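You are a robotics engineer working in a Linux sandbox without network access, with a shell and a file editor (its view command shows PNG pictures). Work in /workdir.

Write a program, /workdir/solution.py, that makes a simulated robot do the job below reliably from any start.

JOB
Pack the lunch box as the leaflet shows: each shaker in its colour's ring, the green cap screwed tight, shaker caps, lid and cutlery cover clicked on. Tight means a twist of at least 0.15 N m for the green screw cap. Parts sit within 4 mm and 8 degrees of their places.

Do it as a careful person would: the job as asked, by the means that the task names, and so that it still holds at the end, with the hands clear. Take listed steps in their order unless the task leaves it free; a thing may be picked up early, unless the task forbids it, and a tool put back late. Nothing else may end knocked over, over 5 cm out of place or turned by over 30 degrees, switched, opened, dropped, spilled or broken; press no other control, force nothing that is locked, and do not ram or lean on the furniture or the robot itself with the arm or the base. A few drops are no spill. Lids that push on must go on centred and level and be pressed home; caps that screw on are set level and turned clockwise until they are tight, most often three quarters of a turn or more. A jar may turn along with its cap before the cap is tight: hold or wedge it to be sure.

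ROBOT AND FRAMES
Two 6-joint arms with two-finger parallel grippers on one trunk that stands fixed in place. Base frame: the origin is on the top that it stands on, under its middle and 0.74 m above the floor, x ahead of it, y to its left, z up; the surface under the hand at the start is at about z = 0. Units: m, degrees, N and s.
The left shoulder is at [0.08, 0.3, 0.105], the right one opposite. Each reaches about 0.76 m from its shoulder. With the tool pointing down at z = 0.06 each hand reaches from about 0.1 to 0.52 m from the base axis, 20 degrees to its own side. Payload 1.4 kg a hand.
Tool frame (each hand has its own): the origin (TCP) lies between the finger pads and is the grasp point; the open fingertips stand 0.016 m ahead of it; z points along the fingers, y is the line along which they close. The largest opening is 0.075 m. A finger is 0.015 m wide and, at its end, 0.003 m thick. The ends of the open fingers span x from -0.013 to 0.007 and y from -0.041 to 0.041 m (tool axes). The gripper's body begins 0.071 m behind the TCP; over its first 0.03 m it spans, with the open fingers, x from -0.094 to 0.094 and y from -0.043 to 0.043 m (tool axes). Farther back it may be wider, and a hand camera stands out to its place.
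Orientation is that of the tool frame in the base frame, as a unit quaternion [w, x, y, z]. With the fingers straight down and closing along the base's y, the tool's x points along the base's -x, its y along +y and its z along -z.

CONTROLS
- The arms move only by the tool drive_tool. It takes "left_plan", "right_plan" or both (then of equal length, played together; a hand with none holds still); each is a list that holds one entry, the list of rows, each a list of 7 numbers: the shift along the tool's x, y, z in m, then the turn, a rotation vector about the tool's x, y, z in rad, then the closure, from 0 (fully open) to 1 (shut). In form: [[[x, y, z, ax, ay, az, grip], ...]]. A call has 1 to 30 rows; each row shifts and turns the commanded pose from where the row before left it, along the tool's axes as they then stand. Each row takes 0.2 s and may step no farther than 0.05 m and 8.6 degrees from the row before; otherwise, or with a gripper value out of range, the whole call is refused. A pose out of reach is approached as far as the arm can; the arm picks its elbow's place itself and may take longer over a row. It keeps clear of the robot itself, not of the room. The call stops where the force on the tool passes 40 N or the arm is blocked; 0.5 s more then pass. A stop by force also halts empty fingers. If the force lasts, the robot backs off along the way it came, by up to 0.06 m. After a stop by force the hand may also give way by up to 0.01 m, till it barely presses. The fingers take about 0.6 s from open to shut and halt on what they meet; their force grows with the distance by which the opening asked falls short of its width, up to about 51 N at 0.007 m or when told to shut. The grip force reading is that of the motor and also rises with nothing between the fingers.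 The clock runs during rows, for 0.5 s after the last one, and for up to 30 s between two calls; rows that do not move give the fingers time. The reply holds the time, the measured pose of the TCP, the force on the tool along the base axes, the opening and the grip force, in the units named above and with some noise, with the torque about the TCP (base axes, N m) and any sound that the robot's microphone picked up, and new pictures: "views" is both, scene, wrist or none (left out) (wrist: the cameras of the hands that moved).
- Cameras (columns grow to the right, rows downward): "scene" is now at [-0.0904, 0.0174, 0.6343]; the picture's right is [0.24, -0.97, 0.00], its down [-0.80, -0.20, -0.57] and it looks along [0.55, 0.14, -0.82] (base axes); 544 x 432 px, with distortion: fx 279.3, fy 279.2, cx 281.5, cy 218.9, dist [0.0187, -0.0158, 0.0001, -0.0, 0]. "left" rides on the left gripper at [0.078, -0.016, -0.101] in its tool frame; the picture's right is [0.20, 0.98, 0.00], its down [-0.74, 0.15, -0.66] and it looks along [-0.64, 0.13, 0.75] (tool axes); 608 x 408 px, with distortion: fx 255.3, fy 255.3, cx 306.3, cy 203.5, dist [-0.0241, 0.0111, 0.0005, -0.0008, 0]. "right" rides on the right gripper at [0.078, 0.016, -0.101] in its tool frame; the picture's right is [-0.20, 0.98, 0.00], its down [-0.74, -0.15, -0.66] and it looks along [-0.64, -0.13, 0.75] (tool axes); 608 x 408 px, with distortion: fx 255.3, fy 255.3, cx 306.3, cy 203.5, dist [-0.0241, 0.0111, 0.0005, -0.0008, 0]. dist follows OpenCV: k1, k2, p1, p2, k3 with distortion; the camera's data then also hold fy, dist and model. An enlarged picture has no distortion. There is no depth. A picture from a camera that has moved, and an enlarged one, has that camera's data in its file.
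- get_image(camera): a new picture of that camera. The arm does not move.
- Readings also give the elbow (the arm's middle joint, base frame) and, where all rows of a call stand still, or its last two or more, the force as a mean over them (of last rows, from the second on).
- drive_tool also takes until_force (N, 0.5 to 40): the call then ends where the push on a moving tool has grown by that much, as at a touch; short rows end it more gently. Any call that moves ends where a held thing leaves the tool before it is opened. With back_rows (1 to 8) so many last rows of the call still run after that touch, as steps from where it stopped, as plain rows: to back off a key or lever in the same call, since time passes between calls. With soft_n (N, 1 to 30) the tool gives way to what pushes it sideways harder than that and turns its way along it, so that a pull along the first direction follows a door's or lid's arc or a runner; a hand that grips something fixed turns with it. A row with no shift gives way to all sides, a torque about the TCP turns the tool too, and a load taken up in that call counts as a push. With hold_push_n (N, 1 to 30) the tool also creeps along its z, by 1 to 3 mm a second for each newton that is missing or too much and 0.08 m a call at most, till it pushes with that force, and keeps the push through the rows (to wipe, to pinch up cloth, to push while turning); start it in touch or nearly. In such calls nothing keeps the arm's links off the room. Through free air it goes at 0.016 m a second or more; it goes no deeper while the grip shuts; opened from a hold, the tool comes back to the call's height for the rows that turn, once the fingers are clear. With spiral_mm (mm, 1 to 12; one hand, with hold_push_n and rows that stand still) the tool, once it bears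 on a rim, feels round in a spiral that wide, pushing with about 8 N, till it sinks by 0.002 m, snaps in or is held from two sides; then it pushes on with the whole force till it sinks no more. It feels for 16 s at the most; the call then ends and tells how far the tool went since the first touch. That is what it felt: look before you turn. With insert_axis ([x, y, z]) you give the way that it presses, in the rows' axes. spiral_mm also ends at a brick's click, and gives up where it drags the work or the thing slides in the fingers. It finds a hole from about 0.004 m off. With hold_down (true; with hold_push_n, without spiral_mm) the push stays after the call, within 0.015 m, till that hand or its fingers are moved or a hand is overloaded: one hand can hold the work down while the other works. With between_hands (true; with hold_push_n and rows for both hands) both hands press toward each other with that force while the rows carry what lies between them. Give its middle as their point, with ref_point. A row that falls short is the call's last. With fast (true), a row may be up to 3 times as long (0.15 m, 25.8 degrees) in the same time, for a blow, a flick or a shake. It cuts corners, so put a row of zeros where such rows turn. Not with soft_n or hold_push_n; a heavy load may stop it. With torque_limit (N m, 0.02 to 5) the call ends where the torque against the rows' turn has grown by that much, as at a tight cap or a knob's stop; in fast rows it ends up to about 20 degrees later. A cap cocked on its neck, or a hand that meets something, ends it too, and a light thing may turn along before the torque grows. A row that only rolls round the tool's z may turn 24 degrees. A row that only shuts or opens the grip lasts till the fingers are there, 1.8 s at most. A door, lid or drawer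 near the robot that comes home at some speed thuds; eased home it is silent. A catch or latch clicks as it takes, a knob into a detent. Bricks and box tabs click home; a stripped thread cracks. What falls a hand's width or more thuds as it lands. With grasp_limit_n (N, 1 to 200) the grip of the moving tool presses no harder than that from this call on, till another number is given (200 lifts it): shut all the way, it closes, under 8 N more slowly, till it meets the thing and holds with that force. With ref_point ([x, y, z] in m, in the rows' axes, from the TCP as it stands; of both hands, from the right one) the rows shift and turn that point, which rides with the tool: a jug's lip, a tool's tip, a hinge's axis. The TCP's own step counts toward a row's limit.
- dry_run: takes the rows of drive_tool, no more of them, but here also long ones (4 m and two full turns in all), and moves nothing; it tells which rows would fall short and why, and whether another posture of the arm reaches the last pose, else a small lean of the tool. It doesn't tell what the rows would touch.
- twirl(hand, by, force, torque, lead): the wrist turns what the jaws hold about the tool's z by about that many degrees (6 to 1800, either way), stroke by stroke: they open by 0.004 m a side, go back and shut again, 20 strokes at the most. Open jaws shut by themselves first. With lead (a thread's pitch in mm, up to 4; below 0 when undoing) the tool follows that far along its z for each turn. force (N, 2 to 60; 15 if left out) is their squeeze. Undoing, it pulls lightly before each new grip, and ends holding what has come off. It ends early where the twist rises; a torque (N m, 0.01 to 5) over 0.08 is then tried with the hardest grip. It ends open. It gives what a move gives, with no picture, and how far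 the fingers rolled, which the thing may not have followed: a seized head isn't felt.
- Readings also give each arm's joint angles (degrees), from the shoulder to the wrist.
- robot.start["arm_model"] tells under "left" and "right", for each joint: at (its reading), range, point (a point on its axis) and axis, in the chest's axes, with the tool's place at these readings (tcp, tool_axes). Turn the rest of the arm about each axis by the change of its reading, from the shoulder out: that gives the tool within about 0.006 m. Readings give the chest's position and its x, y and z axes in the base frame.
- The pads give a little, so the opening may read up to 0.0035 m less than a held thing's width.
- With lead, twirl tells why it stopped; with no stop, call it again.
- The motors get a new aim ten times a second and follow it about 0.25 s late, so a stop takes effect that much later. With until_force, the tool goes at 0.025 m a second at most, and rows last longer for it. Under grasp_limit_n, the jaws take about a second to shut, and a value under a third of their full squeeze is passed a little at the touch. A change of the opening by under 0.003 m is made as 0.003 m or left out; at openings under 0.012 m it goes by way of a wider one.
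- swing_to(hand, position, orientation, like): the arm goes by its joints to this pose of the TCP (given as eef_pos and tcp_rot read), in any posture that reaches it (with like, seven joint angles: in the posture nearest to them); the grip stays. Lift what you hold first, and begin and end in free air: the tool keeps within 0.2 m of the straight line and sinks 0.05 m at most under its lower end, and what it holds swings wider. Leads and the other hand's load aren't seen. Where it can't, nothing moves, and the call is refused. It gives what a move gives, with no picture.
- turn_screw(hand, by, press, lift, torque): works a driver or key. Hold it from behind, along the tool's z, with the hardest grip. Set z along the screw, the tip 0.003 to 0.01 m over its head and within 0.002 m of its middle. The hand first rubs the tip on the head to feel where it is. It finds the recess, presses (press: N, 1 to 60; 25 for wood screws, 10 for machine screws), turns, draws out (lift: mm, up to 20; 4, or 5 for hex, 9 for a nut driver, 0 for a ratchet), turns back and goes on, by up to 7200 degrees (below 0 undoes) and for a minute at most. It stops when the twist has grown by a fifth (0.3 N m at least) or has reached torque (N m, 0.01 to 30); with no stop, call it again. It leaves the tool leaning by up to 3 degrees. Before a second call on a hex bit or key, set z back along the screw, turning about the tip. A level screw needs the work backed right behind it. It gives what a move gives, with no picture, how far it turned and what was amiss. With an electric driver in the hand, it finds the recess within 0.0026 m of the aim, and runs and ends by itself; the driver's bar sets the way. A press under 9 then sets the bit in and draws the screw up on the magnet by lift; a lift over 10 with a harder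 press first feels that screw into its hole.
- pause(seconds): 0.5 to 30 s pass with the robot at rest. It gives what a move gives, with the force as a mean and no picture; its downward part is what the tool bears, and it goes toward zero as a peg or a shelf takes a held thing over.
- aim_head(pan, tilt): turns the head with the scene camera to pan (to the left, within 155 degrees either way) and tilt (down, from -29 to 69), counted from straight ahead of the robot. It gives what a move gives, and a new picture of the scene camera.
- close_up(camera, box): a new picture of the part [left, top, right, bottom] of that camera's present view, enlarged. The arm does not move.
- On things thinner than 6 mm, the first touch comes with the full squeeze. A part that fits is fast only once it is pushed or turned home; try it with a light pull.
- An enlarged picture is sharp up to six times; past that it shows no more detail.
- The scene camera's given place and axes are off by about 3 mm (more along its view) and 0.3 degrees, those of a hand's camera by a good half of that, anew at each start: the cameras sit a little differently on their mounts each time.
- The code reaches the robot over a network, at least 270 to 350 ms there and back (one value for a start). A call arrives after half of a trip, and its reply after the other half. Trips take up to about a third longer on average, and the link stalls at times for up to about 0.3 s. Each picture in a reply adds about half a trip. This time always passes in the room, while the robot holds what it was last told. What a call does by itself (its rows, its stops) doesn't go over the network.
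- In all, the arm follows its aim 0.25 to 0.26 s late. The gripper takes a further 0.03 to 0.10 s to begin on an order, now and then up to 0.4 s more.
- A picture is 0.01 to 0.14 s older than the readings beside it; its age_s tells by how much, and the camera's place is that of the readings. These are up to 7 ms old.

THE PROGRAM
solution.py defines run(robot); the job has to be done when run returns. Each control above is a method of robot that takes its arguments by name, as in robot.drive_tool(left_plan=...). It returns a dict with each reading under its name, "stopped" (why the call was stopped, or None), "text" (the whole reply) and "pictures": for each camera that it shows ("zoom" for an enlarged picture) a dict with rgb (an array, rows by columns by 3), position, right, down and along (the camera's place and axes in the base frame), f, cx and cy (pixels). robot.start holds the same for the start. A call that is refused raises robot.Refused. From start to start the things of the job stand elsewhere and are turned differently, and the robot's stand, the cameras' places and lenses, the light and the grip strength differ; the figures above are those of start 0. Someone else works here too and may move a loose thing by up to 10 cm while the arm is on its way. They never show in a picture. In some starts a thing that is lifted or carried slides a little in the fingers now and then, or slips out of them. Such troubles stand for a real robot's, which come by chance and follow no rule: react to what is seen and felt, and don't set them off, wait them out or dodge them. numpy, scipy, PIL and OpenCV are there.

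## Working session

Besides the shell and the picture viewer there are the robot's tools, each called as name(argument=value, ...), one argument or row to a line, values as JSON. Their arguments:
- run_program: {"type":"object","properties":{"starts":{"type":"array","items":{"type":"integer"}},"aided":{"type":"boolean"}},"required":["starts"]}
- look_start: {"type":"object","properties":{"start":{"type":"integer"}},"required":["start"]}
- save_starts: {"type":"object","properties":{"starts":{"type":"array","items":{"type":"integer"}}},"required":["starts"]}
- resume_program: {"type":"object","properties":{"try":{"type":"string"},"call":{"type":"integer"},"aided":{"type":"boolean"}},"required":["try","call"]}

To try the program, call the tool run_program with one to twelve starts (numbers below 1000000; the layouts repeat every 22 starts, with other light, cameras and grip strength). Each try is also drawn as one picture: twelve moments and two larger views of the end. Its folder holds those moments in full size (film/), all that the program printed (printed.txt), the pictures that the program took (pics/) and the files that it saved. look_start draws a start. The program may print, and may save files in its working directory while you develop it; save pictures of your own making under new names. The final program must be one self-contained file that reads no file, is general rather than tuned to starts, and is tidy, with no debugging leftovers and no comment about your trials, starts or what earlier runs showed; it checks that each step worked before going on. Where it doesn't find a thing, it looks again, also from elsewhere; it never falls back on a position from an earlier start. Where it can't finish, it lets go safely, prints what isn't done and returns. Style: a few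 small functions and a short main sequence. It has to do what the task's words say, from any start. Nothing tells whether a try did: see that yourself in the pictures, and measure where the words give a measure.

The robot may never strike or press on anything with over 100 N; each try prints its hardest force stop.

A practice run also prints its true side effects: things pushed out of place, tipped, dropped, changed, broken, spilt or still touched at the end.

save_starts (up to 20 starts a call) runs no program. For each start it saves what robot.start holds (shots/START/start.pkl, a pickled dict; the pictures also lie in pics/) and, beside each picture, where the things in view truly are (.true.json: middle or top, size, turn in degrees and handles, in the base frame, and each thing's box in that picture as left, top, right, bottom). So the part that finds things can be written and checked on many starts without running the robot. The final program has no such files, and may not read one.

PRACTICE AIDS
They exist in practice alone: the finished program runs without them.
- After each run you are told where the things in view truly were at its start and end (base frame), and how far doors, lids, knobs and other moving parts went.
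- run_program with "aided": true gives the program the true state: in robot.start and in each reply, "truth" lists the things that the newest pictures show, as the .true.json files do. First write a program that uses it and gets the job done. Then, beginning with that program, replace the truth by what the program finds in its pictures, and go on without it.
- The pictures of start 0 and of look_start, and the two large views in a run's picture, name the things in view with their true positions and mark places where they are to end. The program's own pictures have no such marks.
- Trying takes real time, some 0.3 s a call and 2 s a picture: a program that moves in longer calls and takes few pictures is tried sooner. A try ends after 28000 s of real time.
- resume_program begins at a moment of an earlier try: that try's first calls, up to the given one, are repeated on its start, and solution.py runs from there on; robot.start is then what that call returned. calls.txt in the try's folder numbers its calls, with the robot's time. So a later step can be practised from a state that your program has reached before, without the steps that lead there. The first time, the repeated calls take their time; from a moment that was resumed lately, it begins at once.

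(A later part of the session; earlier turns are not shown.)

```bash
cd /workdir; cat src/j_calibrate.py src/k_plan.py src/m_job.py
```

```text
# ---------------------------------------------------------------- calibrating the arms

def in_sight(view, part, within=420):
    """Whether a view shows a part's middle from near by."""
    way = part.pose[:3, 3] + (0, 0, part.kind.height / 2) - view.eye
    hidden = cast(view.screens, view.eye, way[None] / norm(way))[0][0] < norm(way)
    return norm(way) < within and view.inside(view.pixels(view.eye + way), 15) and not hidden


def viewpoints(scene, arm, landmarks, count):
    """Some tool poses, as unlike as can be, that are well clear of everything and have many landmarks in sight."""
    chance = np.random.default_rng(0)
    places = np.array([part.pose[:3, 3] for part in landmarks])
    worth = np.array([3 if part.kind.radius > 60 else 1 for part in landmarks])
    points, margins = hand_points(arm.hand, WIDEST)
    found = []
    for joints in chance.uniform((-80, -10, 25, 35, 65, -100), (110, 70, 135, 85, 115, 100), (3000, 6)):
        tool = arm.tool(joints)
        local = carried(inv(tool @ arm.mount), places)
        seen = (abs(local[:, :2]) < local[:, 2:] * (1.0, 0.65)).all(1) & (norm(local, axis=1) < 380)
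        if 95 < tool[2, 3] < 170 and lean(tool @ DOWN) < 40 and scene.beyond(tool[:3, 3]) < 30 and seen.sum() > 1 and crowding(joints, WIDEST) > 25:
            found.append((seen @ worth, joints, tool))
    gaps = room(scene, [tool for _, _, tool in found], points, margins + 20)
    found = [item for item, gap in zip(found, gaps) if gap > 19]
    chosen = [max(found, key=lambda item: item[0])]
    while len(chosen) < count:
        chosen.append(max(found, key=lambda item: min(item[0], 5) * min(norm((item[1] - other[1]) / (2, 1, 1.5, 1.5, 1, 3)) for other in chosen)))
    return [tool for _, _, tool in sorted(chosen, key=lambda item: item[1][0])]


def marks(view, part, at):
    """The points of a part that its fit pins down in a view, and their pixels: the middle, or the ends of a big one."""
    points = part.kind.solids[0].middle[None]
    if part.kind.radius > 60:
        points = Outline(view, part.kind.solids, at, most=100).points
        points = points[np.unique((points[:, :2] @ [[1, 1, -1, -1], [1, -1, 1, -1]]).argmax(0))] if len(points) else points
    return [(view, part, point, pixel) for point, pixel in zip(points, view.pixels(carried(at, points)))]


def adjust(arm, sightings):
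    """Finds the arm's errors and the landmarks' places that best explain the sightings. Gives the typical miss."""
    views, parts = (list(dict.fromkeys(item[k] for item in sightings)) for k in (0, 1))
    of_view, of_part = ([among.index(item[k]) for item in sightings] for k, among in enumerate((views, parts)))
    points = np.array([part.pose[:3, :3] @ point for _, part, point, _ in sightings])
    places = np.array([part.pose[:3, 3] for part in parts])
    slopes = np.array([(pixel - view.centre) / view.focal for view, _, _, pixel in sightings])
    spread = np.r_[ERROR_SPREAD, np.ravel([(part.doubt, part.doubt, 3 if part.kind.soft else 0.2, 2) for part in parts])]

    @lru_cache
    def cameras(errors):
        return inv([arm.camera(view.joints, np.array(errors)) for view in views])[of_view]

    def misses(scaled):
        errors, moves = np.split(scaled * spread, [len(ERROR_SPREAD)])
        moves = moves.reshape(-1, 4)
        turned = Rotation.from_euler('z', moves[of_part, 3], degrees=True).apply(points)
        placed = np.c_[turned + (places + moves[:, :3])[of_part], np.ones(len(points))]
        local = np.einsum('nij,nj->ni', cameras(tuple(USUAL_ERRORS + errors)), placed)
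        return np.r_[(local[:, :2] / local[:, 2:3] - slopes).ravel() / 0.0025, scaled]

    scaled = np.zeros(len(spread))
    for tolerance in (12, 2):
        scaled = least_squares(misses, scaled, loss='cauchy', f_scale=tolerance, max_nfev=15).x
    errors, moves = np.split(scaled * spread, [len(ERROR_SPREAD)])
    arm.errors = USUAL_ERRORS + errors
    for view in views:
        arm.place(view)
    return {part: shift(*move[:3]) @ part.pose @ turn(z=move[3]) for part, move in zip(parts, moves.reshape(-1, 4))}, np.median(abs(misses(scaled)[:2 * len(points)]))


def find_fingers(arm, views):
    """Finds where the camera sits on the hand, from the open fingertips in its pictures."""
    views = [copy(view) for view in views]
    for view in views:
        view.pose, view.screens = arm.stated_mount, []
    fit = Fit(views, FINGERTIPS, np.eye(4), (2, 2, 2.5, 0, 0, 0), 5, most=300)
    print(arm.hand, 'fingers', round(fit.score, 2), twist(fit.pose)[:3].round(1))
    arm.mount = inv(fit.pose) @ arm.stated_mount


def calibrate(scene, arm):
    """Looks at the things from many sides, and finds the errors of the arm that make all the pictures agree."""
    landmarks = [part for part in scene.parts.values() if part.known and part.kind.holds and 'divider' not in part.name]
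    views = []
    for tool in viewpoints(scene, arm, landmarks, 12):
        with suppress(Trouble):
            travel(scene, arm, tool)
            views.append(arm.look())
    find_fingers(arm, views[::2])
    pairs = [(view, part) for view in map(arm.place, views) for part in landmarks if in_sight(view, part)]
    found = [(view, part, pick_out(scene, part, [view], part.pose[:2, 3], 45)) for view, part in pairs]
    poses, miss = adjust(arm, [mark for view, part, at in found if at is not None for mark in marks(view, part, at)])
    for span in (6, 2.5):
        sightings = []
        for view, part in pairs:
            loose = (span, span, span, 1, 1, 1) if part.kind.radius > 60 else (span, span, 1, 0, 0, 2)
            fit = Fit([view], part.kind.solids, poses.get(part, part.pose), loose, span, scene.bodies(part), most=250)
            if fit.score > 0.55:
                sightings += marks(view, part, fit.pose)
        poses, miss = adjust(arm, sightings)
        print(arm.hand, len(sightings), round(miss, 2), arm.errors.round(2))
    for part, at in poses.items():
        part.put(at)
        part.doubt = 1.5
# ---------------------------------------------------------------- choosing how to hold things

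# `grasp` is the tool's pose in the thing's frame. It leans by `tilt` along the jaws and by `sway` across them.
Hold = namedtuple('Hold', 'arm grasp width gape tilt sway')
STROKE = 30


def holds(scene, part, sways=None):
    """The ways to hold a part, each with its cost. A ball takes any lean, anything else is set askew by a sway."""
    (low, high), ball = part.kind.pads, part.kind is TOMATO
    for tilt, sway in product((0, 12, -12, 24, -24, 35, -35, 45, -45, -55), sways or ((0, 13, -13) if ball else (0,))):
        axes = turn(y=-tilt) @ DOWN
        x, _, z = carried(axes, PAD).T
        pad = pose((0, 0, (low + high) / 2), (sway, 0, 0)) @ shift(-x[z - z.min() < high - low].mean(), 0, (low - high) / 2 - z.min())
        for (angle, along, across, width), arm in product(part.kind.holds, scene.arms):
            cost = (tilt / 15) ** 2 + (sway / (15 if ball else 7)) ** 2 + 5 * part.failures.count((arm.hand, tilt))
            gape = width + 5 + (0 if ball else abs(sway) / 2)
            yield cost, Hold(arm, turn(z=angle) @ shift(along, across) @ pad @ axes, width, gape, tilt, sway)


def headroom(scene, part, at):
    """How far a part has to rise from a pose to be clear over all that is near."""
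    near = [other for other in scene.parts.values() if other is not part and other.known and other.kind is not LEAFLET
            and apart(other.pose, at) < other.kind.radius + part.kind.radius + 20]
    return max([other.pose[2, 3] + other.kind.height + 10 - at[2, 3] for other in near] + [part.kind.height - part.kind.pads[0] + 18, 30])


def stance(scene, part, at, hold):
    """Of the tool poses for a hold on a part at a pose, the best: its cost and the pose."""
    rise = headroom(scene, part, at)
    pressed = part.kind in (BLACK_CAP, WHITE_CAP, GREEN_CAP, LID, COVER) and at[2, 3] > 25
    strokes = (-STROKE, STROKE) if part.kind is GREEN_CAP and pressed else ()
    options = []
    for spin in np.arange(0, 360, part.kind.period or 15):
        tool = at @ turn(z=spin) @ hold.grasp
        if ease(hold.arm, tool, hold.gape) > 1:
            tools = [shift(z=up) @ tool for up in (0, 8, 20, rise)] + [at @ turn(z=spin + by) @ hold.grasp for by in strokes]
            spare = min(ease(hold.arm, each, hold.gape) for each in (tool, *tools[3:]))
            if spare > 1:
                joints = hold.arm.solve(tool)
                soft = pressed and np.clip(hold.arm.give(joints, 30) - 100, 0, 50) ** 2 / 60
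                options.append((max(2 - spare / 5, 0) ** 2 + (joints[5] / 150) ** 2 + soft, tools))
    if not options:
        return np.inf, None
    costs, tools = (np.array(column) for column in zip(*options))
    gaps = room(scene, np.concatenate(tools), *hand_points(hold.arm.hand, hold.gape), part).reshape(len(tools), -1).min(1)
    costs += np.maximum(8 - gaps, 0) ** 2 / 6 + np.maximum(1.5 - gaps, 0) ** 2 * 5
    return costs.min(), tools[costs.argmin(), 0]


def rated(scene, part, at, options):
    """Pairs of cost and hold, with the cost of a stance at a pose added; the best first."""
    options = [(cost + stance(scene, part, at, hold)[0], hold) for cost, hold in options]
    return sorted((option for option in options if option[0] < 100), key=lambda option: option[0])


def free_spots(scene, part):
    """The poses on the table where a part would lie well clear of all others."""
    spots = np.array([pose((x, y, 0), (0, 0, angle)) for x in range(100, 520, 20) for y in range(-460, 720, 20)
                      for angle in np.arange(0, part.kind.period or 1, 30)])
    outline = part.kind.hem[:len(part.kind.hem) // 2]
    spots = spots[[scene.beyond(carried(spot, outline)).max() < 20 for spot in spots]]
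    points = np.concatenate([outline * (share, share, 0) + (0, 0, 13) for share in (1, 0.65, 0.25)])
    gaps = [room(scene, batch, points, np.full(len(points), 16), part) for batch in np.array_split(spots, len(spots) // 100)]
    return spots[np.concatenate(gaps) > 0]


def stretch(arm, points, least, most):
    """How far some points lie nearer to an arm or farther from it than is handy."""
    distance = norm(points[..., :2] - foot(arm.hand)[:2], axis=-1)
    return np.maximum(least - distance, 0) + np.maximum(distance - most, 0)


def plan(scene, part, target):
    """How to take a part to a target: the hold, and the spot where it first has to be put down for another, if any."""
    takes, gives = (rated(scene, part, at, holds(scene, part)) for at in (level(part.pose), target))
    if not gives:
        raise Trouble(f'no hand can get at the place of the {part.name}')
    best = [(cost, hold, None) for cost, hold in rated(scene, part, target, takes)[:1]] or [(np.inf, None, None)]
    if not takes and not part.kind.thin and part.kind is not COVER:
        takes = rated(scene, part, level(part.pose), holds(scene, part, (14, -14, 26, -26)))
    if not takes:
        return None, None
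    if best[0][0] > takes[0][0] + gives[0][0] + 8 and not part.kind.thin:
        spots = free_spots(scene, part)
        awkward = sum(stretch(each[0][1].arm, spots[:, :3, 3], 250, 370) for each in (takes, gives))
        for spot in spots[np.argsort(awkward + 0.05 * norm(spots[:, :2, 3] - target[:2, 3], axis=1))[:60:4]]:
            first, second = (rated(scene, part, spot, each[:4]) for each in (takes, gives))
            if first and second:
                best.append((first[0][0] + second[0][0] + 8, first[0][1], spot))
    cost, hold, spot = min(best, key=lambda option: option[0])
    print('plan', part.name, round(cost, 1), hold and (hold.arm.hand, hold.tilt + hold.sway / 100), None if spot is None else twist(spot)[[0, 1, 5]].round(), round(takes[0][0], 1), round(gives[0][0], 1))
    if hold is None:
        raise Trouble(f'there is no way to bring the {part.name} to its place')
    return hold, spot
# ---------------------------------------------------------------- the job

# What goes where, in the leaflet's order: the part, its base, its pose on the base, and how it is made fast.
Step = namedtuple('Step', 'part base offset finish')
STEPS = [
    Step('long divider', 'box', shift(z=FLOOR), seat),
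    Step('short divider', 'box', pose((0, 0, FLOOR), (0, 0, 90)), seat),
    Step('frittata 1', 'box', shift(-81.5, -ROW, FLOOR), rest),
    Step('frittata 2', 'box', shift(-30.5, -ROW, FLOOR), rest),
    Step('ice pack', 'box', shift(-55.75, ROW, FLOOR), rest),
    *(Step(f'tomato {k + 1}', 'box', shift(x, -ROW, FLOOR), rest) for k, x in enumerate(SEATS_X)),
    Step('pepper shaker', 'box', shift(PEPPER_X, ROW, FLOOR), seat),
    Step('salt shaker', 'box', shift(SALT_X, ROW, FLOOR), seat),
    Step('pot', 'box', shift(POT_X, ROW, FLOOR), seat),
    Step('black cap', 'pepper shaker', shift(z=36), click),
    Step('white cap', 'salt shaker', shift(z=36), click),
    Step('green cap', 'pot', shift(z=34), screw),
    Step('lid', 'box', shift(z=34), click),
    Step('spoon', 'lid', shift(0, 13.3, 25), rest),
    Step('fork', 'lid', shift(0, -13.3, 25), rest),
    Step('cover', 'lid', shift(z=32.5), click),
]


def get_ready(scene):
    """Finds the things, and measures the arms' errors on them."""
    for arm in scene.arms:
        stow(scene, arm, PARKED)
    survey(scene, scene.parts.values())
    scene.stake_out()
    scene['box'].period = 180
    for arm in scene.arms:
        calibrate(scene, arm)
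    with suppress(Trouble):
        seek(scene, scene.loose())


def inspect(scene, base):
    """Looks from the head whether what lies loose in a base is still in its place, and closer where it seems not to be."""
    for arm in scene.arms:
        stow(scene, arm, PARKED)
    view, = head_view(scene, heading(base.pose[:, 3] - HEAD), lambda whole: [whole.crop(base.hem)])
    before, base.doubt = base.pose, 5
    moved = locate(scene, base, view) > 15
    doubtful = [step for step in STEPS if step.base == base.name and step.finish is rest and measure(scene, step, view)[1]]
    base.put(base.pose if moved else before)
    base.doubt = 7 if moved else 2
    for step in doubtful:
        verify(scene, step)


def bring(scene, step):
    """Gets a part into a hand that can take it to its place, by way of the table if it needs another hold."""
    part, base = scene[step.part], scene[step.base]
    for _ in range(5):
        hold, spot = plan(scene, part, base.pose @ step.offset)
        if hold is None or part.kind is COVER and hold.tilt > 40 and part.failures:
            draw_near(scene, part)
            continue
        if part.kind is LID and spot is None:  # The lid in the hand will hide most of the box.
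            locate(scene, base, look_at(scene, hold.arm, base, poise(scene, part, base.pose @ step.offset, hold)[1]))
        fetch(scene, part, hold)
        if spot is None:
            return
        set_down(scene, part, spot)
    raise Trouble(f'the {part.name} needs too many holds')


def pack(scene, step):
    """Takes one part to its place."""
    part, base = scene[step.part], scene[step.base]
    if part.carrier not in scene.arms:
        if part.kind in (LID, COVER):
            inspect(scene, base)
        elif base.kind is BOX:
            make_room(scene, np.array([each.offset[:3, 3] for each in STEPS if each.base == 'box' and each.part not in scene.done]))
        bring(scene, step)
    insert(scene, part, step)
    let_go(scene, part, base)
    part.put(part.like(base.pose @ step.offset), base)
    scene.done.add(part.name)
    if part.kind is LID:
        part.put(base.pose @ step.offset)
        base.put(base.pose, part)
    elif step.finish in (rest, seat):
        part.lookout = inv(base.pose) @ part.hold.arm.tool(part.hold.arm.goal)
        verify(scene, step)


def work(scene):
    """Does the steps in their order, each again after trouble, till all are done or one has failed too often."""
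    troubles = []
    while (step := next((step for step in STEPS if step.part not in scene.done), None)) and troubles.count(step.part) < 7:
        print('---', step.part, '#', scene.robot.n)
        try:
            free_hands(scene, scene[step.part].kind.thin and scene[step.part])
            seek(scene, [scene[step.base].root, scene[step.part]])
            pack(scene, step)
            scene.robot.mark(scene, step)
        except Trouble as trouble:
            print('TROUBLE', trouble)
            troubles.append(step.part)


def finish(scene):
    """Empties the hands, takes them clear, and tells what is left."""
    for _ in range(3):
        try:
            free_hands(scene)
            for arm in scene.arms:
                stow(scene, arm)
            break
        except Trouble as trouble:
            print(trouble)
    left = [step.part for step in STEPS if step.part not in scene.done]
    print('Not done: ' + ', '.join(left) if left else 'The lunch box is packed.')


def run(robot):
    scene = Scene(robot)
    get_ready(scene)
    work(scene)
    finish(scene)
```

```bash
cd /workdir; cat src/l_moves.py
```

```text
# ---------------------------------------------------------------- keeping track of things

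def refit(scene, part, view, loose, span, pivot=None):
    return Fit([view], part.kind.solids, part.pose, loose, span, scene.bodies(part), pivot, 1500 if part.kind.radius > 70 else 500)


def freedom(part, sideways):
    """How far a part that lies by itself may be from where it is thought to be."""
    height = 10 if part.adrift else 2.5 if part.kind.soft else 1.2
    tilt = 0 if not part.kind.period else 4 if part.adrift or part.kind is FRITTATA else 0.3
    return sideways, sideways, height, tilt, tilt, 3 if part.kind.period else 0


def locate(scene, part, view):
    """Finds a part in a picture, where it was or else round about, and first what it rides on. Gives how far it was off."""
    expected, root, last = part.pose, part.root, part.root.pose
    fit = refit(scene, root, view, freedom(root, 2 * root.doubt), 2 + 2 * root.doubt)
    if fit.score < 0.65 and (at := pick_out(scene, root, [view], root.pose[:2, 3], 140)) is not None:
        print('  search', root.name, round(fit.score, 2), fit.count, twist(inv(root.pose) @ at).round(1))
        root.put(at)
        fit = max(fit, refit(scene, root, view, freedom(root, 3), 4), key=lambda each: each.score)
    if fit.score < (0.48 if apart(fit.pose, last) < 8 else 0.62):
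        print('  lost', root.name, round(fit.score, 2), fit.count)
        root.put(last)
        root.lose()
        raise Trouble(f'the {root.name} is not where it was')
    root.put(fit.pose)
    root.doubt = 1.5
    print('  locate', root.name, round(fit.score, 2), fit.count, twist(inv(expected) @ part.pose).round(1))
    if part is not root:
        part.put(refit(scene, part, view, (0.5, 0.5, 0.3, 0, 0, 0), 2).pose, part.carrier)
    return norm((part.pose - expected)[:3, 3])


def keep_up(scene, view):
    """Follows the loose things in a picture that someone has moved."""
    for part in scene.loose():
        if part.known and not part.kind.thin and in_sight(view, part, 300):
            fit = refit(scene, part, view, freedom(part, 2 * part.doubt), 2 + 2 * part.doubt)
            if fit.score < 0.35 and fit.count > 25 and (at := pick_out(scene, part, [view], part.pose[:2, 3], 120)) is not None:
                print('  moved', part.name, round(fit.score, 2), twist(inv(part.pose) @ at).round(1))
                part.put(at)
                part.doubt = 3


def check_hold(scene, part):
    """Finds how a part lies in the fingers."""
    arm, kind = part.carrier, part.kind
    view = arm.look(part.hem if kind.radius < 70 else None)
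    tilts = (1, 2, 1) if kind.height > 20 or kind.period else (0, 0, 0)
    loose = (2.5, 0.8, 0, 0, 0, 0) if kind is TOMATO else (2.5, 0.8, 2.5, *tilts)
    fit = refit(scene, part, view, loose, 5, arm.pose)
    if fit.score < 0.7:
        wide = refit(scene, part, view, np.multiply(loose, (3, 1, 3, 1, 4, 1)), 12, arm.pose)
        fit = wide if wide.score > max(fit.score + 0.2, 0.65) else fit
    scene.robot.keep(view, part, fit)
    print('  in hand', part.name, round(fit.score, 2), fit.count, twist(inv(arm.pose) @ fit.pose @ inv(part.offset)).round(1))
    part.put(fit.pose, arm)


def sight_along(scene, part):
    """Finds the line of a held divider. Gives whether that is as it was; it seems to shift when the divider slides."""
    arm, before = part.carrier, part.pose
    shown = carried(arm.pose, [(45, 0, 0), (8, 0, 0), (68, 0, 0), (8, 0, 35)])
    view = arm.look(shown)
    fit = refit(scene, part, view, (0, 1, 0, 0.3, 0, 0.5), 4, arm.pose)
    aside = (carried(inv(before), shown[0]) - carried(inv(fit.pose), shown[0]))[1]
    scene.robot.keep(view, part, fit)
    print('  along', part.name, round(fit.score, 2), fit.count, round(aside, 2), twist(inv(before) @ fit.pose).round(1))
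    part.put(fit.pose, arm)
    return fit.score > 0.6 and abs(aside) < 0.45


def blur(scene, arm, part, tool):
    """How loosely a picture taken with the tool at this pose would pin a part down."""
    view, held = copy(arm.frame), held_by(scene, arm)
    view.pose = tool @ arm.mount
    view.screens = hand_bodies(tool, arm.opening) + ([(held.kind.solids, tool @ held.offset)] if held else [])
    outline = Outline(view, part.kind.solids[:1], part.pose, most=150)
    if outline.coloured.sum() < 15:
        return np.inf
    slope = outline.misses(part.pose)[1][outline.coloured]
    doubt = np.diag(inv(slope.T @ slope * min(20 / len(slope), 0.5) + np.diag([0.1, 0.1, 1, 5, 5, 1])))
    return np.sqrt(doubt[0] + doubt[1] + doubt[5] * np.radians(part.kind.radius) ** 2 * bool(part.kind.period))


def look_at(scene, arm, part, above, onward=SINK):
    """A picture of a part from a pose over it, or from the best pose near by if that one shows it badly."""
    best, middle = (blur(scene, arm, part, above) if ease(arm, above, arm.gape) > 0 else np.inf, above), level(above)
    print('  blur', part.name, round(best[0], 2))
    if best[0] > (1 if part.kind.thin else 1.7):
        attitudes = [inv(middle) @ above] + [turn(x=180)] * (not held_by(scene, arm))
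        tools = [middle @ turn(z=spin) @ shift(*aside) @ attitude for attitude in attitudes for spin in (0, 40, -40, 80, -80)
                 for aside in product((0, -50, 60, 150), (0, 70, -70, 150, -150), (15, 70))]
        gaps = room(scene, tools, *outfit(scene, arm), held_by(scene, arm))
        options = [(blur(scene, arm, part, tool) + norm(twist(inv(above) @ tool)) / 500, tool)
                   for tool, gap in zip(tools, gaps) if gap > 10 and ease(arm, tool, arm.gape) > 3]
        best = min([best, *options], key=lambda option: option[0])
        print('  side view', round(best[0], 2), twist(inv(middle) @ best[1] @ inv(above) @ middle).round())
    travel(scene, arm, best[1], onward=onward)
    view = arm.look()
    keep_up(scene, view)
    return view


def seek(scene, parts):
    """Finds those of some parts that are missing: from the head, with the arms in two postures, then from the hands."""
    def missing():
        return [part for part in parts if not part.known]

    for posture in (PARKED, TUCKED):
        if missing():
            for arm in scene.arms:
                stow(scene, arm, posture)
            survey(scene, missing())
    for arm in scene.arms:
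        for tool in viewpoints(scene, arm, [part for part in scene.parts.values() if part.known], 10) if missing() else ():
            if missing():
                travel(scene, arm, tool)
                view = arm.look()
                for part in missing():
                    if (at := pick_out(scene, part, [view], view.eye[:2], 400)) is not None:
                        part.put(at)
    if missing():
        raise Trouble('not found: ' + ', '.join(part.name for part in missing()))


# ---------------------------------------------------------------- picking up and putting down

def poise(scene, part, at, hold):
    """The tool's pose for a hold on a part at a pose, and the pose clear above that."""
    cost, tool = stance(scene, part, at, hold)
    if cost > 130:
        raise Trouble(f'the {hold.arm.hand} hand cannot get there with the {part.name}')
    return tool, shift(z=headroom(scene, part, at)) @ tool


def widest(scene, part, hold, tool):
    """The opening that leaves the fingers most play between a part and what is round it."""
    def play(opening):
        gap = room(scene, [tool, shift(z=12) @ tool], *hand_points(hold.arm.hand, opening), part).min()
        return min(gap + 1, (opening - hold.width) / 2) + 0.03 * opening

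    return max(np.minimum(hold.gape + np.arange(0, 13, 2), WIDEST), key=play)


def approach(scene, part, hold):
    """Brings the open hand over a part, following it if it has been moved. Gives the tool's pose for the grip."""
    arm, off = hold.arm, np.inf
    for _ in range(6):
        tool, above = poise(scene, part, level(part.pose), hold)
        if off > 15:
            arm.closure = 1 - min(hold.gape + 25, WIDEST) / WIDEST
            off = locate(scene, part, look_at(scene, arm, part, above))
            continue
        arm.closure = 1 - widest(scene, part, hold, tool) / WIDEST
        travel(scene, arm, above, 1.5)
        if part.kind.thin or blur(scene, arm, part, arm.pose) > 3:
            return tool
        before = level(part.pose)
        off = locate(scene, part, arm.look(part.hem if part.kind.radius < 70 else None))
        if off < 3:
            return level(part.pose) @ inv(before) @ tool
    raise Trouble(f'the {part.name} does not keep its place')


def has(hold):
    """Whether the fingers feel something that fits a hold."""
    return hold.arm.grasping and hold.arm.opening > max(hold.width - 4.5, 1.2)


def attach(scene, part, hold, tool):
    """Counts a part as held, by fingers that were to close at the pose `tool`."""
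    miss = inv(hold.arm.pose) @ tool
    part.carrier, part.offset, part.hold, part.adrift = hold.arm, shift(miss[0, 3], 0, miss[2, 3]) @ inv(hold.grasp), hold, False
    if part.kind.thin:
        sight_along(scene, part)


def take(scene, part, hold):
    """Takes hold of a part where it lies. On a soft one the fingers close only a little past its width."""
    arm = hold.arm
    part.failures.append((arm.hand, hold.tilt))
    tool = approach(scene, part, hold)
    arm.settle(tool)
    arm.grip(hold.width - min(0.9 + 0.3 * len(part.failures), 1.8) if part.kind.soft else 0, part.kind.force)
    print('  grasp', part.name, twist(inv(tool) @ arm.pose).round(1), 'opening', round(arm.opening, 1), hold.width, arm.robot.last[arm.hand + '_grasp_force'])
    if not has(hold) or arm.opening > hold.width + (6 if part.kind is FRITTATA else 2.5) + abs(hold.sway) / 2:
        arm.grip(hold.gape + 10)
        arm.slide(shift(z=headroom(scene, part, part.pose)) @ tool)
        raise Trouble(f'the fingers missed the {part.name}')
    part.failures.pop()
    part.origin = level(part.pose)
    attach(scene, part, hold, tool)


def fetch(scene, part, hold):
    """Picks a part up and lifts it clear."""
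    take(scene, part, hold)
    hold.arm.slide(shift(z=headroom(scene, part, part.pose)) @ hold.arm.tool(hold.arm.goal))


def let_go(scene, part, carrier=None):
    """Opens the fingers a little and draws them up."""
    arm = part.carrier
    arm.relax()
    part.put(part.pose, carrier)
    arm.grip(part.hold.gape, part.kind.force)
    arm.slide(shift(z=headroom(scene, part, part.pose)) @ arm.tool(arm.goal))


def set_down(scene, part, spot):
    """Puts a held part down."""
    arm = part.carrier
    tool, above = poise(scene, part, spot, part.hold)
    travel(scene, arm, above, 0.8 if part.kind.thin else np.inf)
    if not part.hold.sway and not part.kind.thin:
        check_hold(scene, part)
    tool = tool @ inv(part.hold.grasp) @ inv(part.offset)
    arm.settle(tool)
    let_go(scene, part)
    part.put(level(part.pose, spot[2, 3]))
    part.doubt = 3


def regrip(scene, part):
    """Stands a divider that has slid in the fingers on the table, which sets it level, and takes it anew."""
    arm, hold = part.carrier, part.hold
    spots = sorted(free_spots(scene, part), key=lambda spot: stretch(arm, spot[:3, 3], 250, 370) + 0.1 * apart(spot, part.pose))
    if not spots:
        raise Trouble(f'there is no room to take the {part.name} anew')
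    tool, above = poise(scene, part, min(spots[:40], key=lambda spot: stance(scene, part, spot, hold)[0]), hold)
    print('  regrip', twist(tool @ inv(hold.grasp)).round())
    arm.slide(shift(z=35) @ arm.tool(arm.goal))
    travel(scene, arm, shift(z=85) @ tool)
    arm.slide(shift(z=-3) @ tool, 4)
    arm.relax()
    arm.grip(13)
    arm.settle(tool)
    arm.grip(0, part.kind.force)
    if not has(hold):
        raise Trouble(f'the {part.name} has fallen over')
    attach(scene, part, hold, tool)
    arm.slide(above)


def free_hands(scene, but=None):
    """After trouble: puts back what a hand still holds, and gives up as lost what it doesn't hold any more."""
    for arm in scene.arms:
        if part := held_by(scene, arm):
            arm.relax()
            if not has(part.hold):
                part.lose(0)
                arm.grip(WIDEST)
            elif part is not but:
                set_down(scene, part, part.origin)


def draw_near(scene, part):
    """Draws a part that no hand can take toward the nearer arm, with the shut fingertips pressing on a corner of its top."""
    arm = min(scene.arms, key=lambda each: norm(part.pose[:3, 3] - foot(each.hand)))
    top, options = part.kind.solids[0].points.max(0), []
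    for corner in carried(part.pose, [np.maximum(top - (14, 12, 0), 0) * (i, j, 1) for i in (-1, 1) for j in (-1, 1)]):
        outward = heading(corner - foot(arm.hand))
        for tilt, roll, veer in product((25, 35, 45, 52, 58), (0, 90, -90), (0, 25, -25)):
            tool = pose(corner, (0, 0, outward)) @ turn(y=-tilt) @ DOWN @ pose((0, 0, -16), (0, 0, roll))
            pull = turn(z=outward + veer) @ shift(x=-110) @ turn(z=-outward - veer)
            tools = [shift(z=35) @ tool, shift(z=-4) @ tool, pull @ tool]
            if min(ease(arm, each, 0) for each in tools) > 2:
                gap = min(room(scene, tools, *hand_points(arm.hand, 0), part).min(),
                          room(scene, [pull @ part.pose @ shift(z=12)], part.kind.hem * (1, 1, 0), np.full(len(part.kind.hem), 8), part)[0])
                options.append((tilt / 10 + abs(veer) / 20 + max(8 - gap, 0), tools[0], pull))
    if not options or part.kind.thin:
        raise Trouble(f'no hand can get at the {part.name}')
    _, above, pull = min(options, key=lambda option: option[0])
    before = level(part.pose)
    print('draw', _, arm.solve(above).round(), above[:3, 3].round(), pull[:2, 3].round())
    if locate(scene, part, look_at(scene, arm, part, above)) < 15:
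        above = level(part.pose) @ inv(before) @ above
        arm.grip(0, 50)
        travel(scene, arm, above, 3)
        arm.slide(shift(z=-35) @ above, 4)
        arm.press(6)
        arm.slide(pull @ arm.tool(arm.goal), 6)
        arm.relax()
        arm.slide(shift(z=40) @ arm.tool(arm.goal))
        part.put(pull @ part.pose)
        part.failures.clear()
        locate(scene, part, look_at(scene, arm, part, arm.tool(arm.goal)))


def shove_plan(scene, cost):
    """A hold on the box and a pose to slide it to by that hold, where it costs clearly less than now; or None."""
    box = scene['box']
    inside = [part for part in scene.parts.values() if part.root is box]
    start, takes = level(box.pose, 0), rated(scene, box, level(box.pose, 0), holds(scene, box))
    moves = np.array(list(product(range(-108, 109, 12), range(-108, 109, 12), range(-100, 101, 10))))
    moves = moves[norm(moves[:, :2], axis=1) < 115]
    costs = cost(np.array([start @ pose((x, y, 0), (0, 0, angle)) for x, y, angle in moves])) + 0.1 * norm(moves, axis=1)
    rim = np.concatenate([np.c_[BOX.solids[0].rim(80)[0], np.full(80, z)] for z in (5, 16)])
    least = min(room(scene, [start], rim, np.zeros(len(rim)), *inside)[0], 8) - 1
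    for x, y, angle in moves[np.argsort(costs)[:(costs < 0.7 * cost(start[None])[0]).sum()]]:
        way = np.array([start @ pose((share * x, share * y, 0), (0, 0, share * angle)) for share in np.linspace(1, 0, 9)])
        if all(room(scene, part, rim, np.zeros(len(rim)), *inside).min() > gap for part, gap in ((way[:1], 12), (way, least))):
            for _, hold in takes[:8]:
                tools = way @ hold.grasp
                if min(ease(hold.arm, tool, hold.gape) for tool in [shift(z=35) @ tools[0], *tools]) > 2 and \
                        room(scene, tools, *hand_points(hold.arm.hand, hold.gape), *inside).min() > 5:
                    return hold, way[0]


def make_room(scene, places):
    """Slides the box by its wall, if places in it lie too near an arm's foot or too far from both."""
    box = scene['box']

    def awkward(poses):
        points = places @ poses[:, :3, :3].transpose(0, 2, 1) + poses[:, None, :3, 3]
        return np.min([stretch(arm, points, 190, 400) for arm in scene.arms], 0).max(1)

    if awkward(box.pose[None])[0] > 28 and (found := shove_plan(scene, awkward)):
        (hold, end), start = found, box.pose
        print('room', twist(inv(start) @ end).round(), awkward(np.array([start, end])).round(), hold.arm.hand, hold.tilt)
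        take(scene, box, hold)
        try:
            if apart(box.pose, start) < 10:
                way = twist(inv(level(box.pose)) @ level(end, box.pose[2, 3] + 0.5))
                hold.arm.follow([hold.arm.solve(level(box.pose) @ pose(share * way[:3], share * way[3:]) @ inv(box.offset))
                                 for share in np.linspace(0, 1, 40)[1:]])
        finally:
            let_go(scene, box)
        box.put(level(box.pose, 0))
        box.doubt = 3


# ---------------------------------------------------------------- fitting parts

def slant(part, target):
    """The direction in which a part goes in at first."""
    return target[:3, :3] @ (5.5 * part.kind.thin, 0, -10)


def aim_at(scene, part, step):
    """Carries a part over its place and measures both. Gives the part's target, turned as suits the hand."""
    arm, base = part.carrier, scene[step.base]
    for _ in range(4):
        tool, above = poise(scene, part, base.pose @ step.offset, part.hold)
        offset = inv(base.pose) @ tool @ inv(part.hold.grasp)
        view = look_at(scene, arm, base.root, above, slant(part, base.pose @ offset))
        if not part.kind.thin:
            check_hold(scene, part)
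        before = base.pose
        off = locate(scene, base, view)
        if part.kind is LID and off < 5:
            base.put(before)
        if off < 15:
            if not part.kind.thin or sight_along(scene, part):
                return base.pose @ offset
            regrip(scene, part)
    raise Trouble(f'the {part.name} cannot be lined up with the {base.name}')


def way_in(kind):
    """The poses, from its target, that a part goes through. A divider dips one end in and draws the box along by it,
    which leaves room for the other end."""
    if not kind.thin:
        return [shift(z=6)]
    dip = np.degrees(6 / kind.radius)
    return [pose((x, 0, z), (0, share * dip, 0)) for x, z, share in ((-5, 48.4, 1), (7.6, 25.4, 1), (6, 16, 0.3), (2, 6, 0))]


def rest(part, target):
    return part.pose[2, 3] - target[2, 3] < 5.5


def seat(part, target):
    part.carrier.press(5)
    return rest(part, target)


def click(part, target):
    """Presses a part home, harder and harder, till it snaps."""
    arm = part.carrier
    for force in (5, 12, 18, 24, 30, 35, 41):
        if arm.snapped or force > 5 and part.pose[2, 3] - target[2, 3] > 7:
            break
        try:
            arm.press(force)
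        except Trouble:
            break
        print('  press', force, twist(inv(target) @ part.pose).round(1))
    return arm.snapped


def stroke(part, target, grasp, force):
    """Turns a held cap once under a push, and takes a new grip for the next turn. Gives the torque that it took."""
    arm, torque = part.carrier, 0
    with suppress(Trouble):
        arm.press(force)
        arm.slide(target @ turn(z=-STROKE) @ grasp, 4)
        torque = arm.torque
        print('  turn', force, arm.torque, round(twist(arm.pose @ inv(arm.tool(arm.goal)))[5], 2), twist(inv(target) @ part.pose).round(1), arm.robot.last[arm.hand + '_contact_force'])
    return torque


def screw(part, target):
    """Screws a cap on in short strokes, pressing so that its pot stays put, till the wrist feels that it is tight."""
    arm, torques = part.carrier, [0, 0]
    arm.press(5)
    if part.pose[2, 3] - target[2, 3] > 8:
        return False
    grasp = shift(z=1.5) @ inv(level(part.pose)) @ arm.pose
    for count in range(18):
        torques.append(stroke(part, target, grasp, 26 if torques[-1] > 0.12 or count > 11 else 14))
        if min(torques[-2:]) > 0.13 and torques[-1] > 0.28 or min(torques[-4:]) > 0.2:
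            return True
        arm.relax()
        arm.grip(part.hold.width + 7)
        arm.slide(target @ turn(z=STROKE) @ grasp, 8)
        arm.grip(0, part.kind.force)
    return False


def insert(scene, part, step):
    """Lowers a held part into its place and makes it fast. Tries a little beside it where it catches on a rim."""
    arm = part.carrier
    for nudge in ((0, 0), (0, 0), (2, 0), (-2, 0), (0, 2), (0, -2)):
        target = aim_at(scene, part, step) @ shift(*nudge)
        tools = [target @ offset @ inv(part.offset) for offset in (*way_in(part.kind), shift())]
        above = shift(z=max(target[2, 3] + headroom(scene, part, target) - (tools[0] @ part.offset)[2, 3], 0)) @ tools[0]
        travel(scene, arm, above, 0.8, slant(part, target))
        arm.snapped = False
        for tool in tools[:-1]:
            arm.slide(tool, 3)
            print('    at', twist(inv(target) @ part.pose).round(1))
        arm.settle(tools[-1])
        print('  down', twist(inv(target) @ part.pose).round(1))
        if step.finish(part, target):
            return
        print('  caught', twist(inv(target) @ part.pose).round(1))
        arm.relax()
        arm.slide(above)
        scene[step.base].root.doubt = 4
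        if part.kind.thin:
            regrip(scene, part)
    part.failures.append((arm.hand, part.hold.tilt))
    raise Trouble(f'the {part.name} does not go into its place')


def measure(scene, step, view):
    """Where a picture shows a part that has been put in, and whether that is off its place."""
    part, base = scene[step.part], scene[step.base]
    tilt = 0 if part.kind is TOMATO else 2
    fit = refit(scene, part, view, (2.5, 2.5, 1, tilt, tilt, 4 if part.kind.period else 0), 6)
    off = twist(inv(part.like(base.pose @ step.offset)) @ fit.pose)
    print('  verify', part.name, round(fit.score, 2), fit.count, off.round(1))
    if fit.count < 25:
        return part.pose, False
    return fit.pose, fit.score < 0.35 or norm(off[:3]) > 3.3 or norm(off[3:]) > 6.5


def verify(scene, step):
    """Looks at a part with the hand that put it in, and counts it as loose again if it isn't in its place."""
    part, base = scene[step.part], scene[step.base]
    view = look_at(scene, part.hold.arm, part, base.pose @ part.lookout)
    locate(scene, base, view)
    at, amiss = measure(scene, step, view)
    if amiss:
        at, amiss = measure(scene, step, part.hold.arm.look(part.hem))
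    if amiss:
        scene.done.discard(part.name)
        part.put(at)
        part.adrift, part.doubt = True, 5
        raise Trouble(f'the {part.name} does not sit right')
    if step.finish is rest:
        part.put(level(at), base)
```

```bash
cd /workdir; cat dev/harness.py dev/wrapper.py dev/ed.py dev/sh.sh; ls runs | tail -50; df -h . | tail -1
```

```text
"""Development wrapper: logs calls, saves fit overlays, pickles the scene at checkpoints."""
import sys,traceback,types
sys.path.insert(0,'/workdir/dev')
import lib
from lib import *
G=lib.__dict__
LOG=open('log.txt','w',buffering=1)
def log(*a): print(*a,file=LOG)
KNOWN={'time','chest position','chest axes','head pan, tilt',''}
class Rec:
    def __init__(s,robot): s.r=robot; s.Refused=robot.Refused; s.start=robot.start; s.n=0; s.truth={}; s.log=[]; s.t=0; s.kept=[]; s.lags=[]; s.see(robot.start)
    scene=None; cap=1400
    def keep(s,view,part,fit):
        v=copy(view); v.__dict__={k:x for k,x in v.__dict__.items() if k not in('smooth','tint','screens')}; v._likeness={}
        s.kept.append(dict(n=s.n,view=v,name=part.name,guess=fit.guess,pose=fit.pose,tool=part.carrier.pose,hand=part.carrier.hand,parts={n:p.pose for n,p in s.scene.parts.items() if p.known},truth=dict(s.fresh)))
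    def mark(s,scene,step):
        log('  TRUE',inbox(s,scene[step.part])); save(scene,step.part)
    def see(s,r):
        seen={}
        for t in r.get('truth') or []: seen.setdefault(t['name'],[]).append(t)
        s.truth.update(seen); s.fresh=seen
    def __getattr__(s,n):
        if n.startswith('__'): raise AttributeError(n)
        def f(**k):
            s.n+=1
            if s.n>s.cap: raise KeyboardInterrupt('cap')
            r=getattr(s.r,n)(**k); s.see(r); s.last=r; s.t=r.get('time',s.t)
            s.log.append((s.n,n,{a:b for a,b in k.items()},{a:b for a,b in r.items() if a not in('pictures',)}))
            if n=='drive_tool' and s.scene:
                for a in s.scene.arms:
                    if a.hand+'_plan' in k: s.lags.append((s.n,a.hand,a.joints.copy(),joints_for(a.hand,reading(r,a.hand)),a.aim.copy(),a.goal.copy(),a.sense.copy(),0,a.push,len(k[a.hand+'_plan'][0])))
            if r.get('stopped'): log('#%d STOP'%s.n,r['stopped'])
            t=r.get('text','')
            for l in t.split('\n'):
                if l.split(':')[0] not in KNOWN and not l.startswith(('stops so far','stopped in','left_','right_','left joints','right joints')) and n in('drive_tool','swing_to'): log('#%d'%s.n,l[:200])
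            return r
        return f
TRUE={'box':'lunch box','lid':'lunch box lid','cover':'cutlery cover','frittata':'frittata square','tomato':'orange tomato','pot':'dressing pot','green cap':'green screw cap','white cap':'white shaker cap','black cap':'black shaker cap','spoon':'travel spoon','fork':'travel fork'}
def true_of(R,part):
    n=part.name.rstrip(' 123'); T=[truth_pose(t) for t in R.truth.get(TRUE.get(n,n),[])]
    return min(T,key=lambda t:norm(t[:3,3]-part.pose[:3,3])) if T and part.known else None
def err(R,part,at=None):
    t=true_of(R,part); at=part.pose if at is None else at
    if t is None: return None
    return np.r_[at[:3,3]-t[:3,3],wrapped(heading(at[:,0])-heading(t[:,0]),part.kind.period) if part.kind.period else 0].round(1)
def save(scene,name):
    ix={id(a):a.hand for a in scene.arms}; ix.update({id(p):p.name for p in scene.parts.values()})
    d=dict(n=scene.robot.n,origin=getattr(scene,'origin',os.getcwd()),arms=[{k:v for k,v in a.__dict__.items() if k not in('robot','frame')} for a in scene.arms],
      parts={n:dict({k:v for k,v in p.__dict__.items() if k not in('kind','carrier','hold')},carrier=ix.get(id(p.carrier))) for n,p in scene.parts.items()},
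      scene={k:v for k,v in scene.__dict__.items() if k not in('robot','arms','parts')})
    pickle.dump(d,open('ck_%s.pkl'%name.replace(' ','_'),'wb')); log('== checkpoint',name,'call',scene.robot.n,'t',scene.robot.t,'cpu %.0f'%time.process_time())
def load(R,f):
    d=pickle.load(open(f,'rb')); scene=Scene.__new__(Scene); scene.robot=R; scene.arms=[]; scene.__dict__.update(d.get('scene',{})); scene.origin=d.get('origin',os.path.dirname(f))
    for a in d['arms']:
        arm=Arm.__new__(Arm); arm.__dict__.update(push=0,refused=[],heard=''); arm.__dict__.update(a); arm.robot=R; scene.arms.append(arm)
        if 'frame' not in a: arm.frame=View(load_pic(scene.origin+'/pics/000_%s.png'%arm.hand))
        else: arm.frame=a['frame']
    scene.parts={n:Part(n,G['THINGS'][n]) for n in d['parts']}
    ix={a.hand:a for a in scene.arms}; ix.update(scene.parts)
    for n,p in d['parts'].items(): scene.parts[n].__dict__.update(p,carrier=ix.get(p['carrier']))
    if R is not None: R.n=d['n']; R.scene=scene
    return scene
def main(fn):
    def run(robot):
        R=Rec(robot); G['print']=log
        try: fn(R)
        except BaseException: traceback.print_exc(file=LOG); print(traceback.format_exc()[-600:])
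        pickle.dump(R.log,open('log.pkl','wb')); pickle.dump(R.lags,open('lags.pkl','wb')); pickle.dump([dict(k,view=k['view'].__dict__) for k in R.kept],open('kept.pkl','wb')); import resource; print('calls',R.n,'t',R.t,'cpu %.0f'%time.process_time(),'MB',resource.getrusage(0).ru_maxrss//1000)
    return run
# ---- overlays of every fit made through refit
_refit=G['refit']; os.makedirs('fits',exist_ok=True)
def refit(scene,part,view,*a,**k):
    f=_refit(scene,part,view,*a,**k)
    if scene.robot is not None and getattr(f,'outlines',None):
        im=cv2.resize(view.rgb,None,fx=2,fy=2,interpolation=cv2.INTER_CUBIC); o=f.outlines[0]; P=view.pixels(carried(f.pose,o.points))*2+.5
        for p,c in zip(P,o.coloured): cv2.circle(im,(int(p[0]*16),int(p[1]*16)),14,(255,0,255) if c else (255,255,0),-1,cv2.LINE_AA,4)
        lo=np.maximum(P.min(0)-60,0).astype(int); hi=(P.max(0)+60).astype(int)
        refit.n+=1; cv2.imwrite('fits/%03d_%d_%s.jpg'%(scene.robot.n,refit.n%10,part.name.replace(' ','_')),im[lo[1]:hi[1],lo[0]:hi[0],::-1])
    return f
refit.n=0; G['refit']=refit
def inbox(R,part,base='lunch box'):
    n=part.name.rstrip(' 123'); T=R.truth.get(TRUE.get(n,n),[]); b=R.truth.get(base)
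    if not T or not b or not part.known: return None
    t=min(T,key=lambda t:norm(truth_pose(t)[:3,3]-part.pose[:3,3]))
    return '%s tilt %s top %.0f%s'%(twist(inv(truth_pose(b[0]))@truth_pose(t))[[0,1,2,5]].round(1),t['tilt'],1000*t['foot_top_z'][1],'' if t['name'] in R.fresh and base in R.fresh else ' stale')
def survey_errors(R,scene):
    E={n:err(R,p) if p.known else 'MISSING' for n,p in scene.parts.items() if p.kind.holds}
    G_=[e for e in E.values() if isinstance(e,np.ndarray)]
    if not G_: return [n for n,e in E.items() if isinstance(e,str)]
    m=np.median(G_,0)*(1,1,0,0)
    return m[:2],{n:e if isinstance(e,str) else (e-m).round() for n,e in E.items() if isinstance(e,str) or e is not None and abs(e-m).max()>4}
import sys; sys.path.insert(0,'/workdir/dev')
from harness import *
@main
def run(R):
    scene=R.scene=Scene(R)
    get_ready(scene); save(scene,'calibrated')
    R.aim_head(pan=heading(scene['box'].pose[:,3]-HEAD)*.6,tilt=55)
    log('survey',survey_errors(R,scene))
    work(scene); finish(scene)
def sub(f,a,b,n=1):
    s=open('/workdir/src/'+f).read(); assert s.count(a)>=1,(f,a); open('/workdir/src/'+f,'w').write(s.replace(a,b) if n==0 else s.replace(a,b,n))
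def between(f,a,b,new):
    s=open('/workdir/src/'+f).read(); i=s.index(a); j=s.index(b,i) if b else len(s); open('/workdir/src/'+f,'w').write(s[:i]+new+s[j:])
L () 
{ 
    awk "/--- $2/{c++} c>=1" runs/$1/log.txt | sed 's/  */ /g' | grep -v "blur\| at \[" | head -${3:-40} | cut -c1-160
}
014_start5
014_start9
015_start1
015_start5
016_start9
017_start9
018_start1
018_start18
018_start7
018_start9
019_start0
019_start1
019_start18
019_start7
020_start0
020_start13
020_start16
020_start2
020_start3
020_start4
021_start22
021_start24
021_start26
021_start27
021_start35
021_start38
022_start1
022_start5
022_start9
023_start25
023_start44
023_start46
023_start48
023_start57
023_start60
024_start23
024_start24
024_start28
024_start32
024_start33
024_start48
024_start57
025_start15
025_start17
025_start19
025_start49
025_start50
025_start51
025_start52
025_start79
/dev/vda        252G  5.5G   76G   7% /
```

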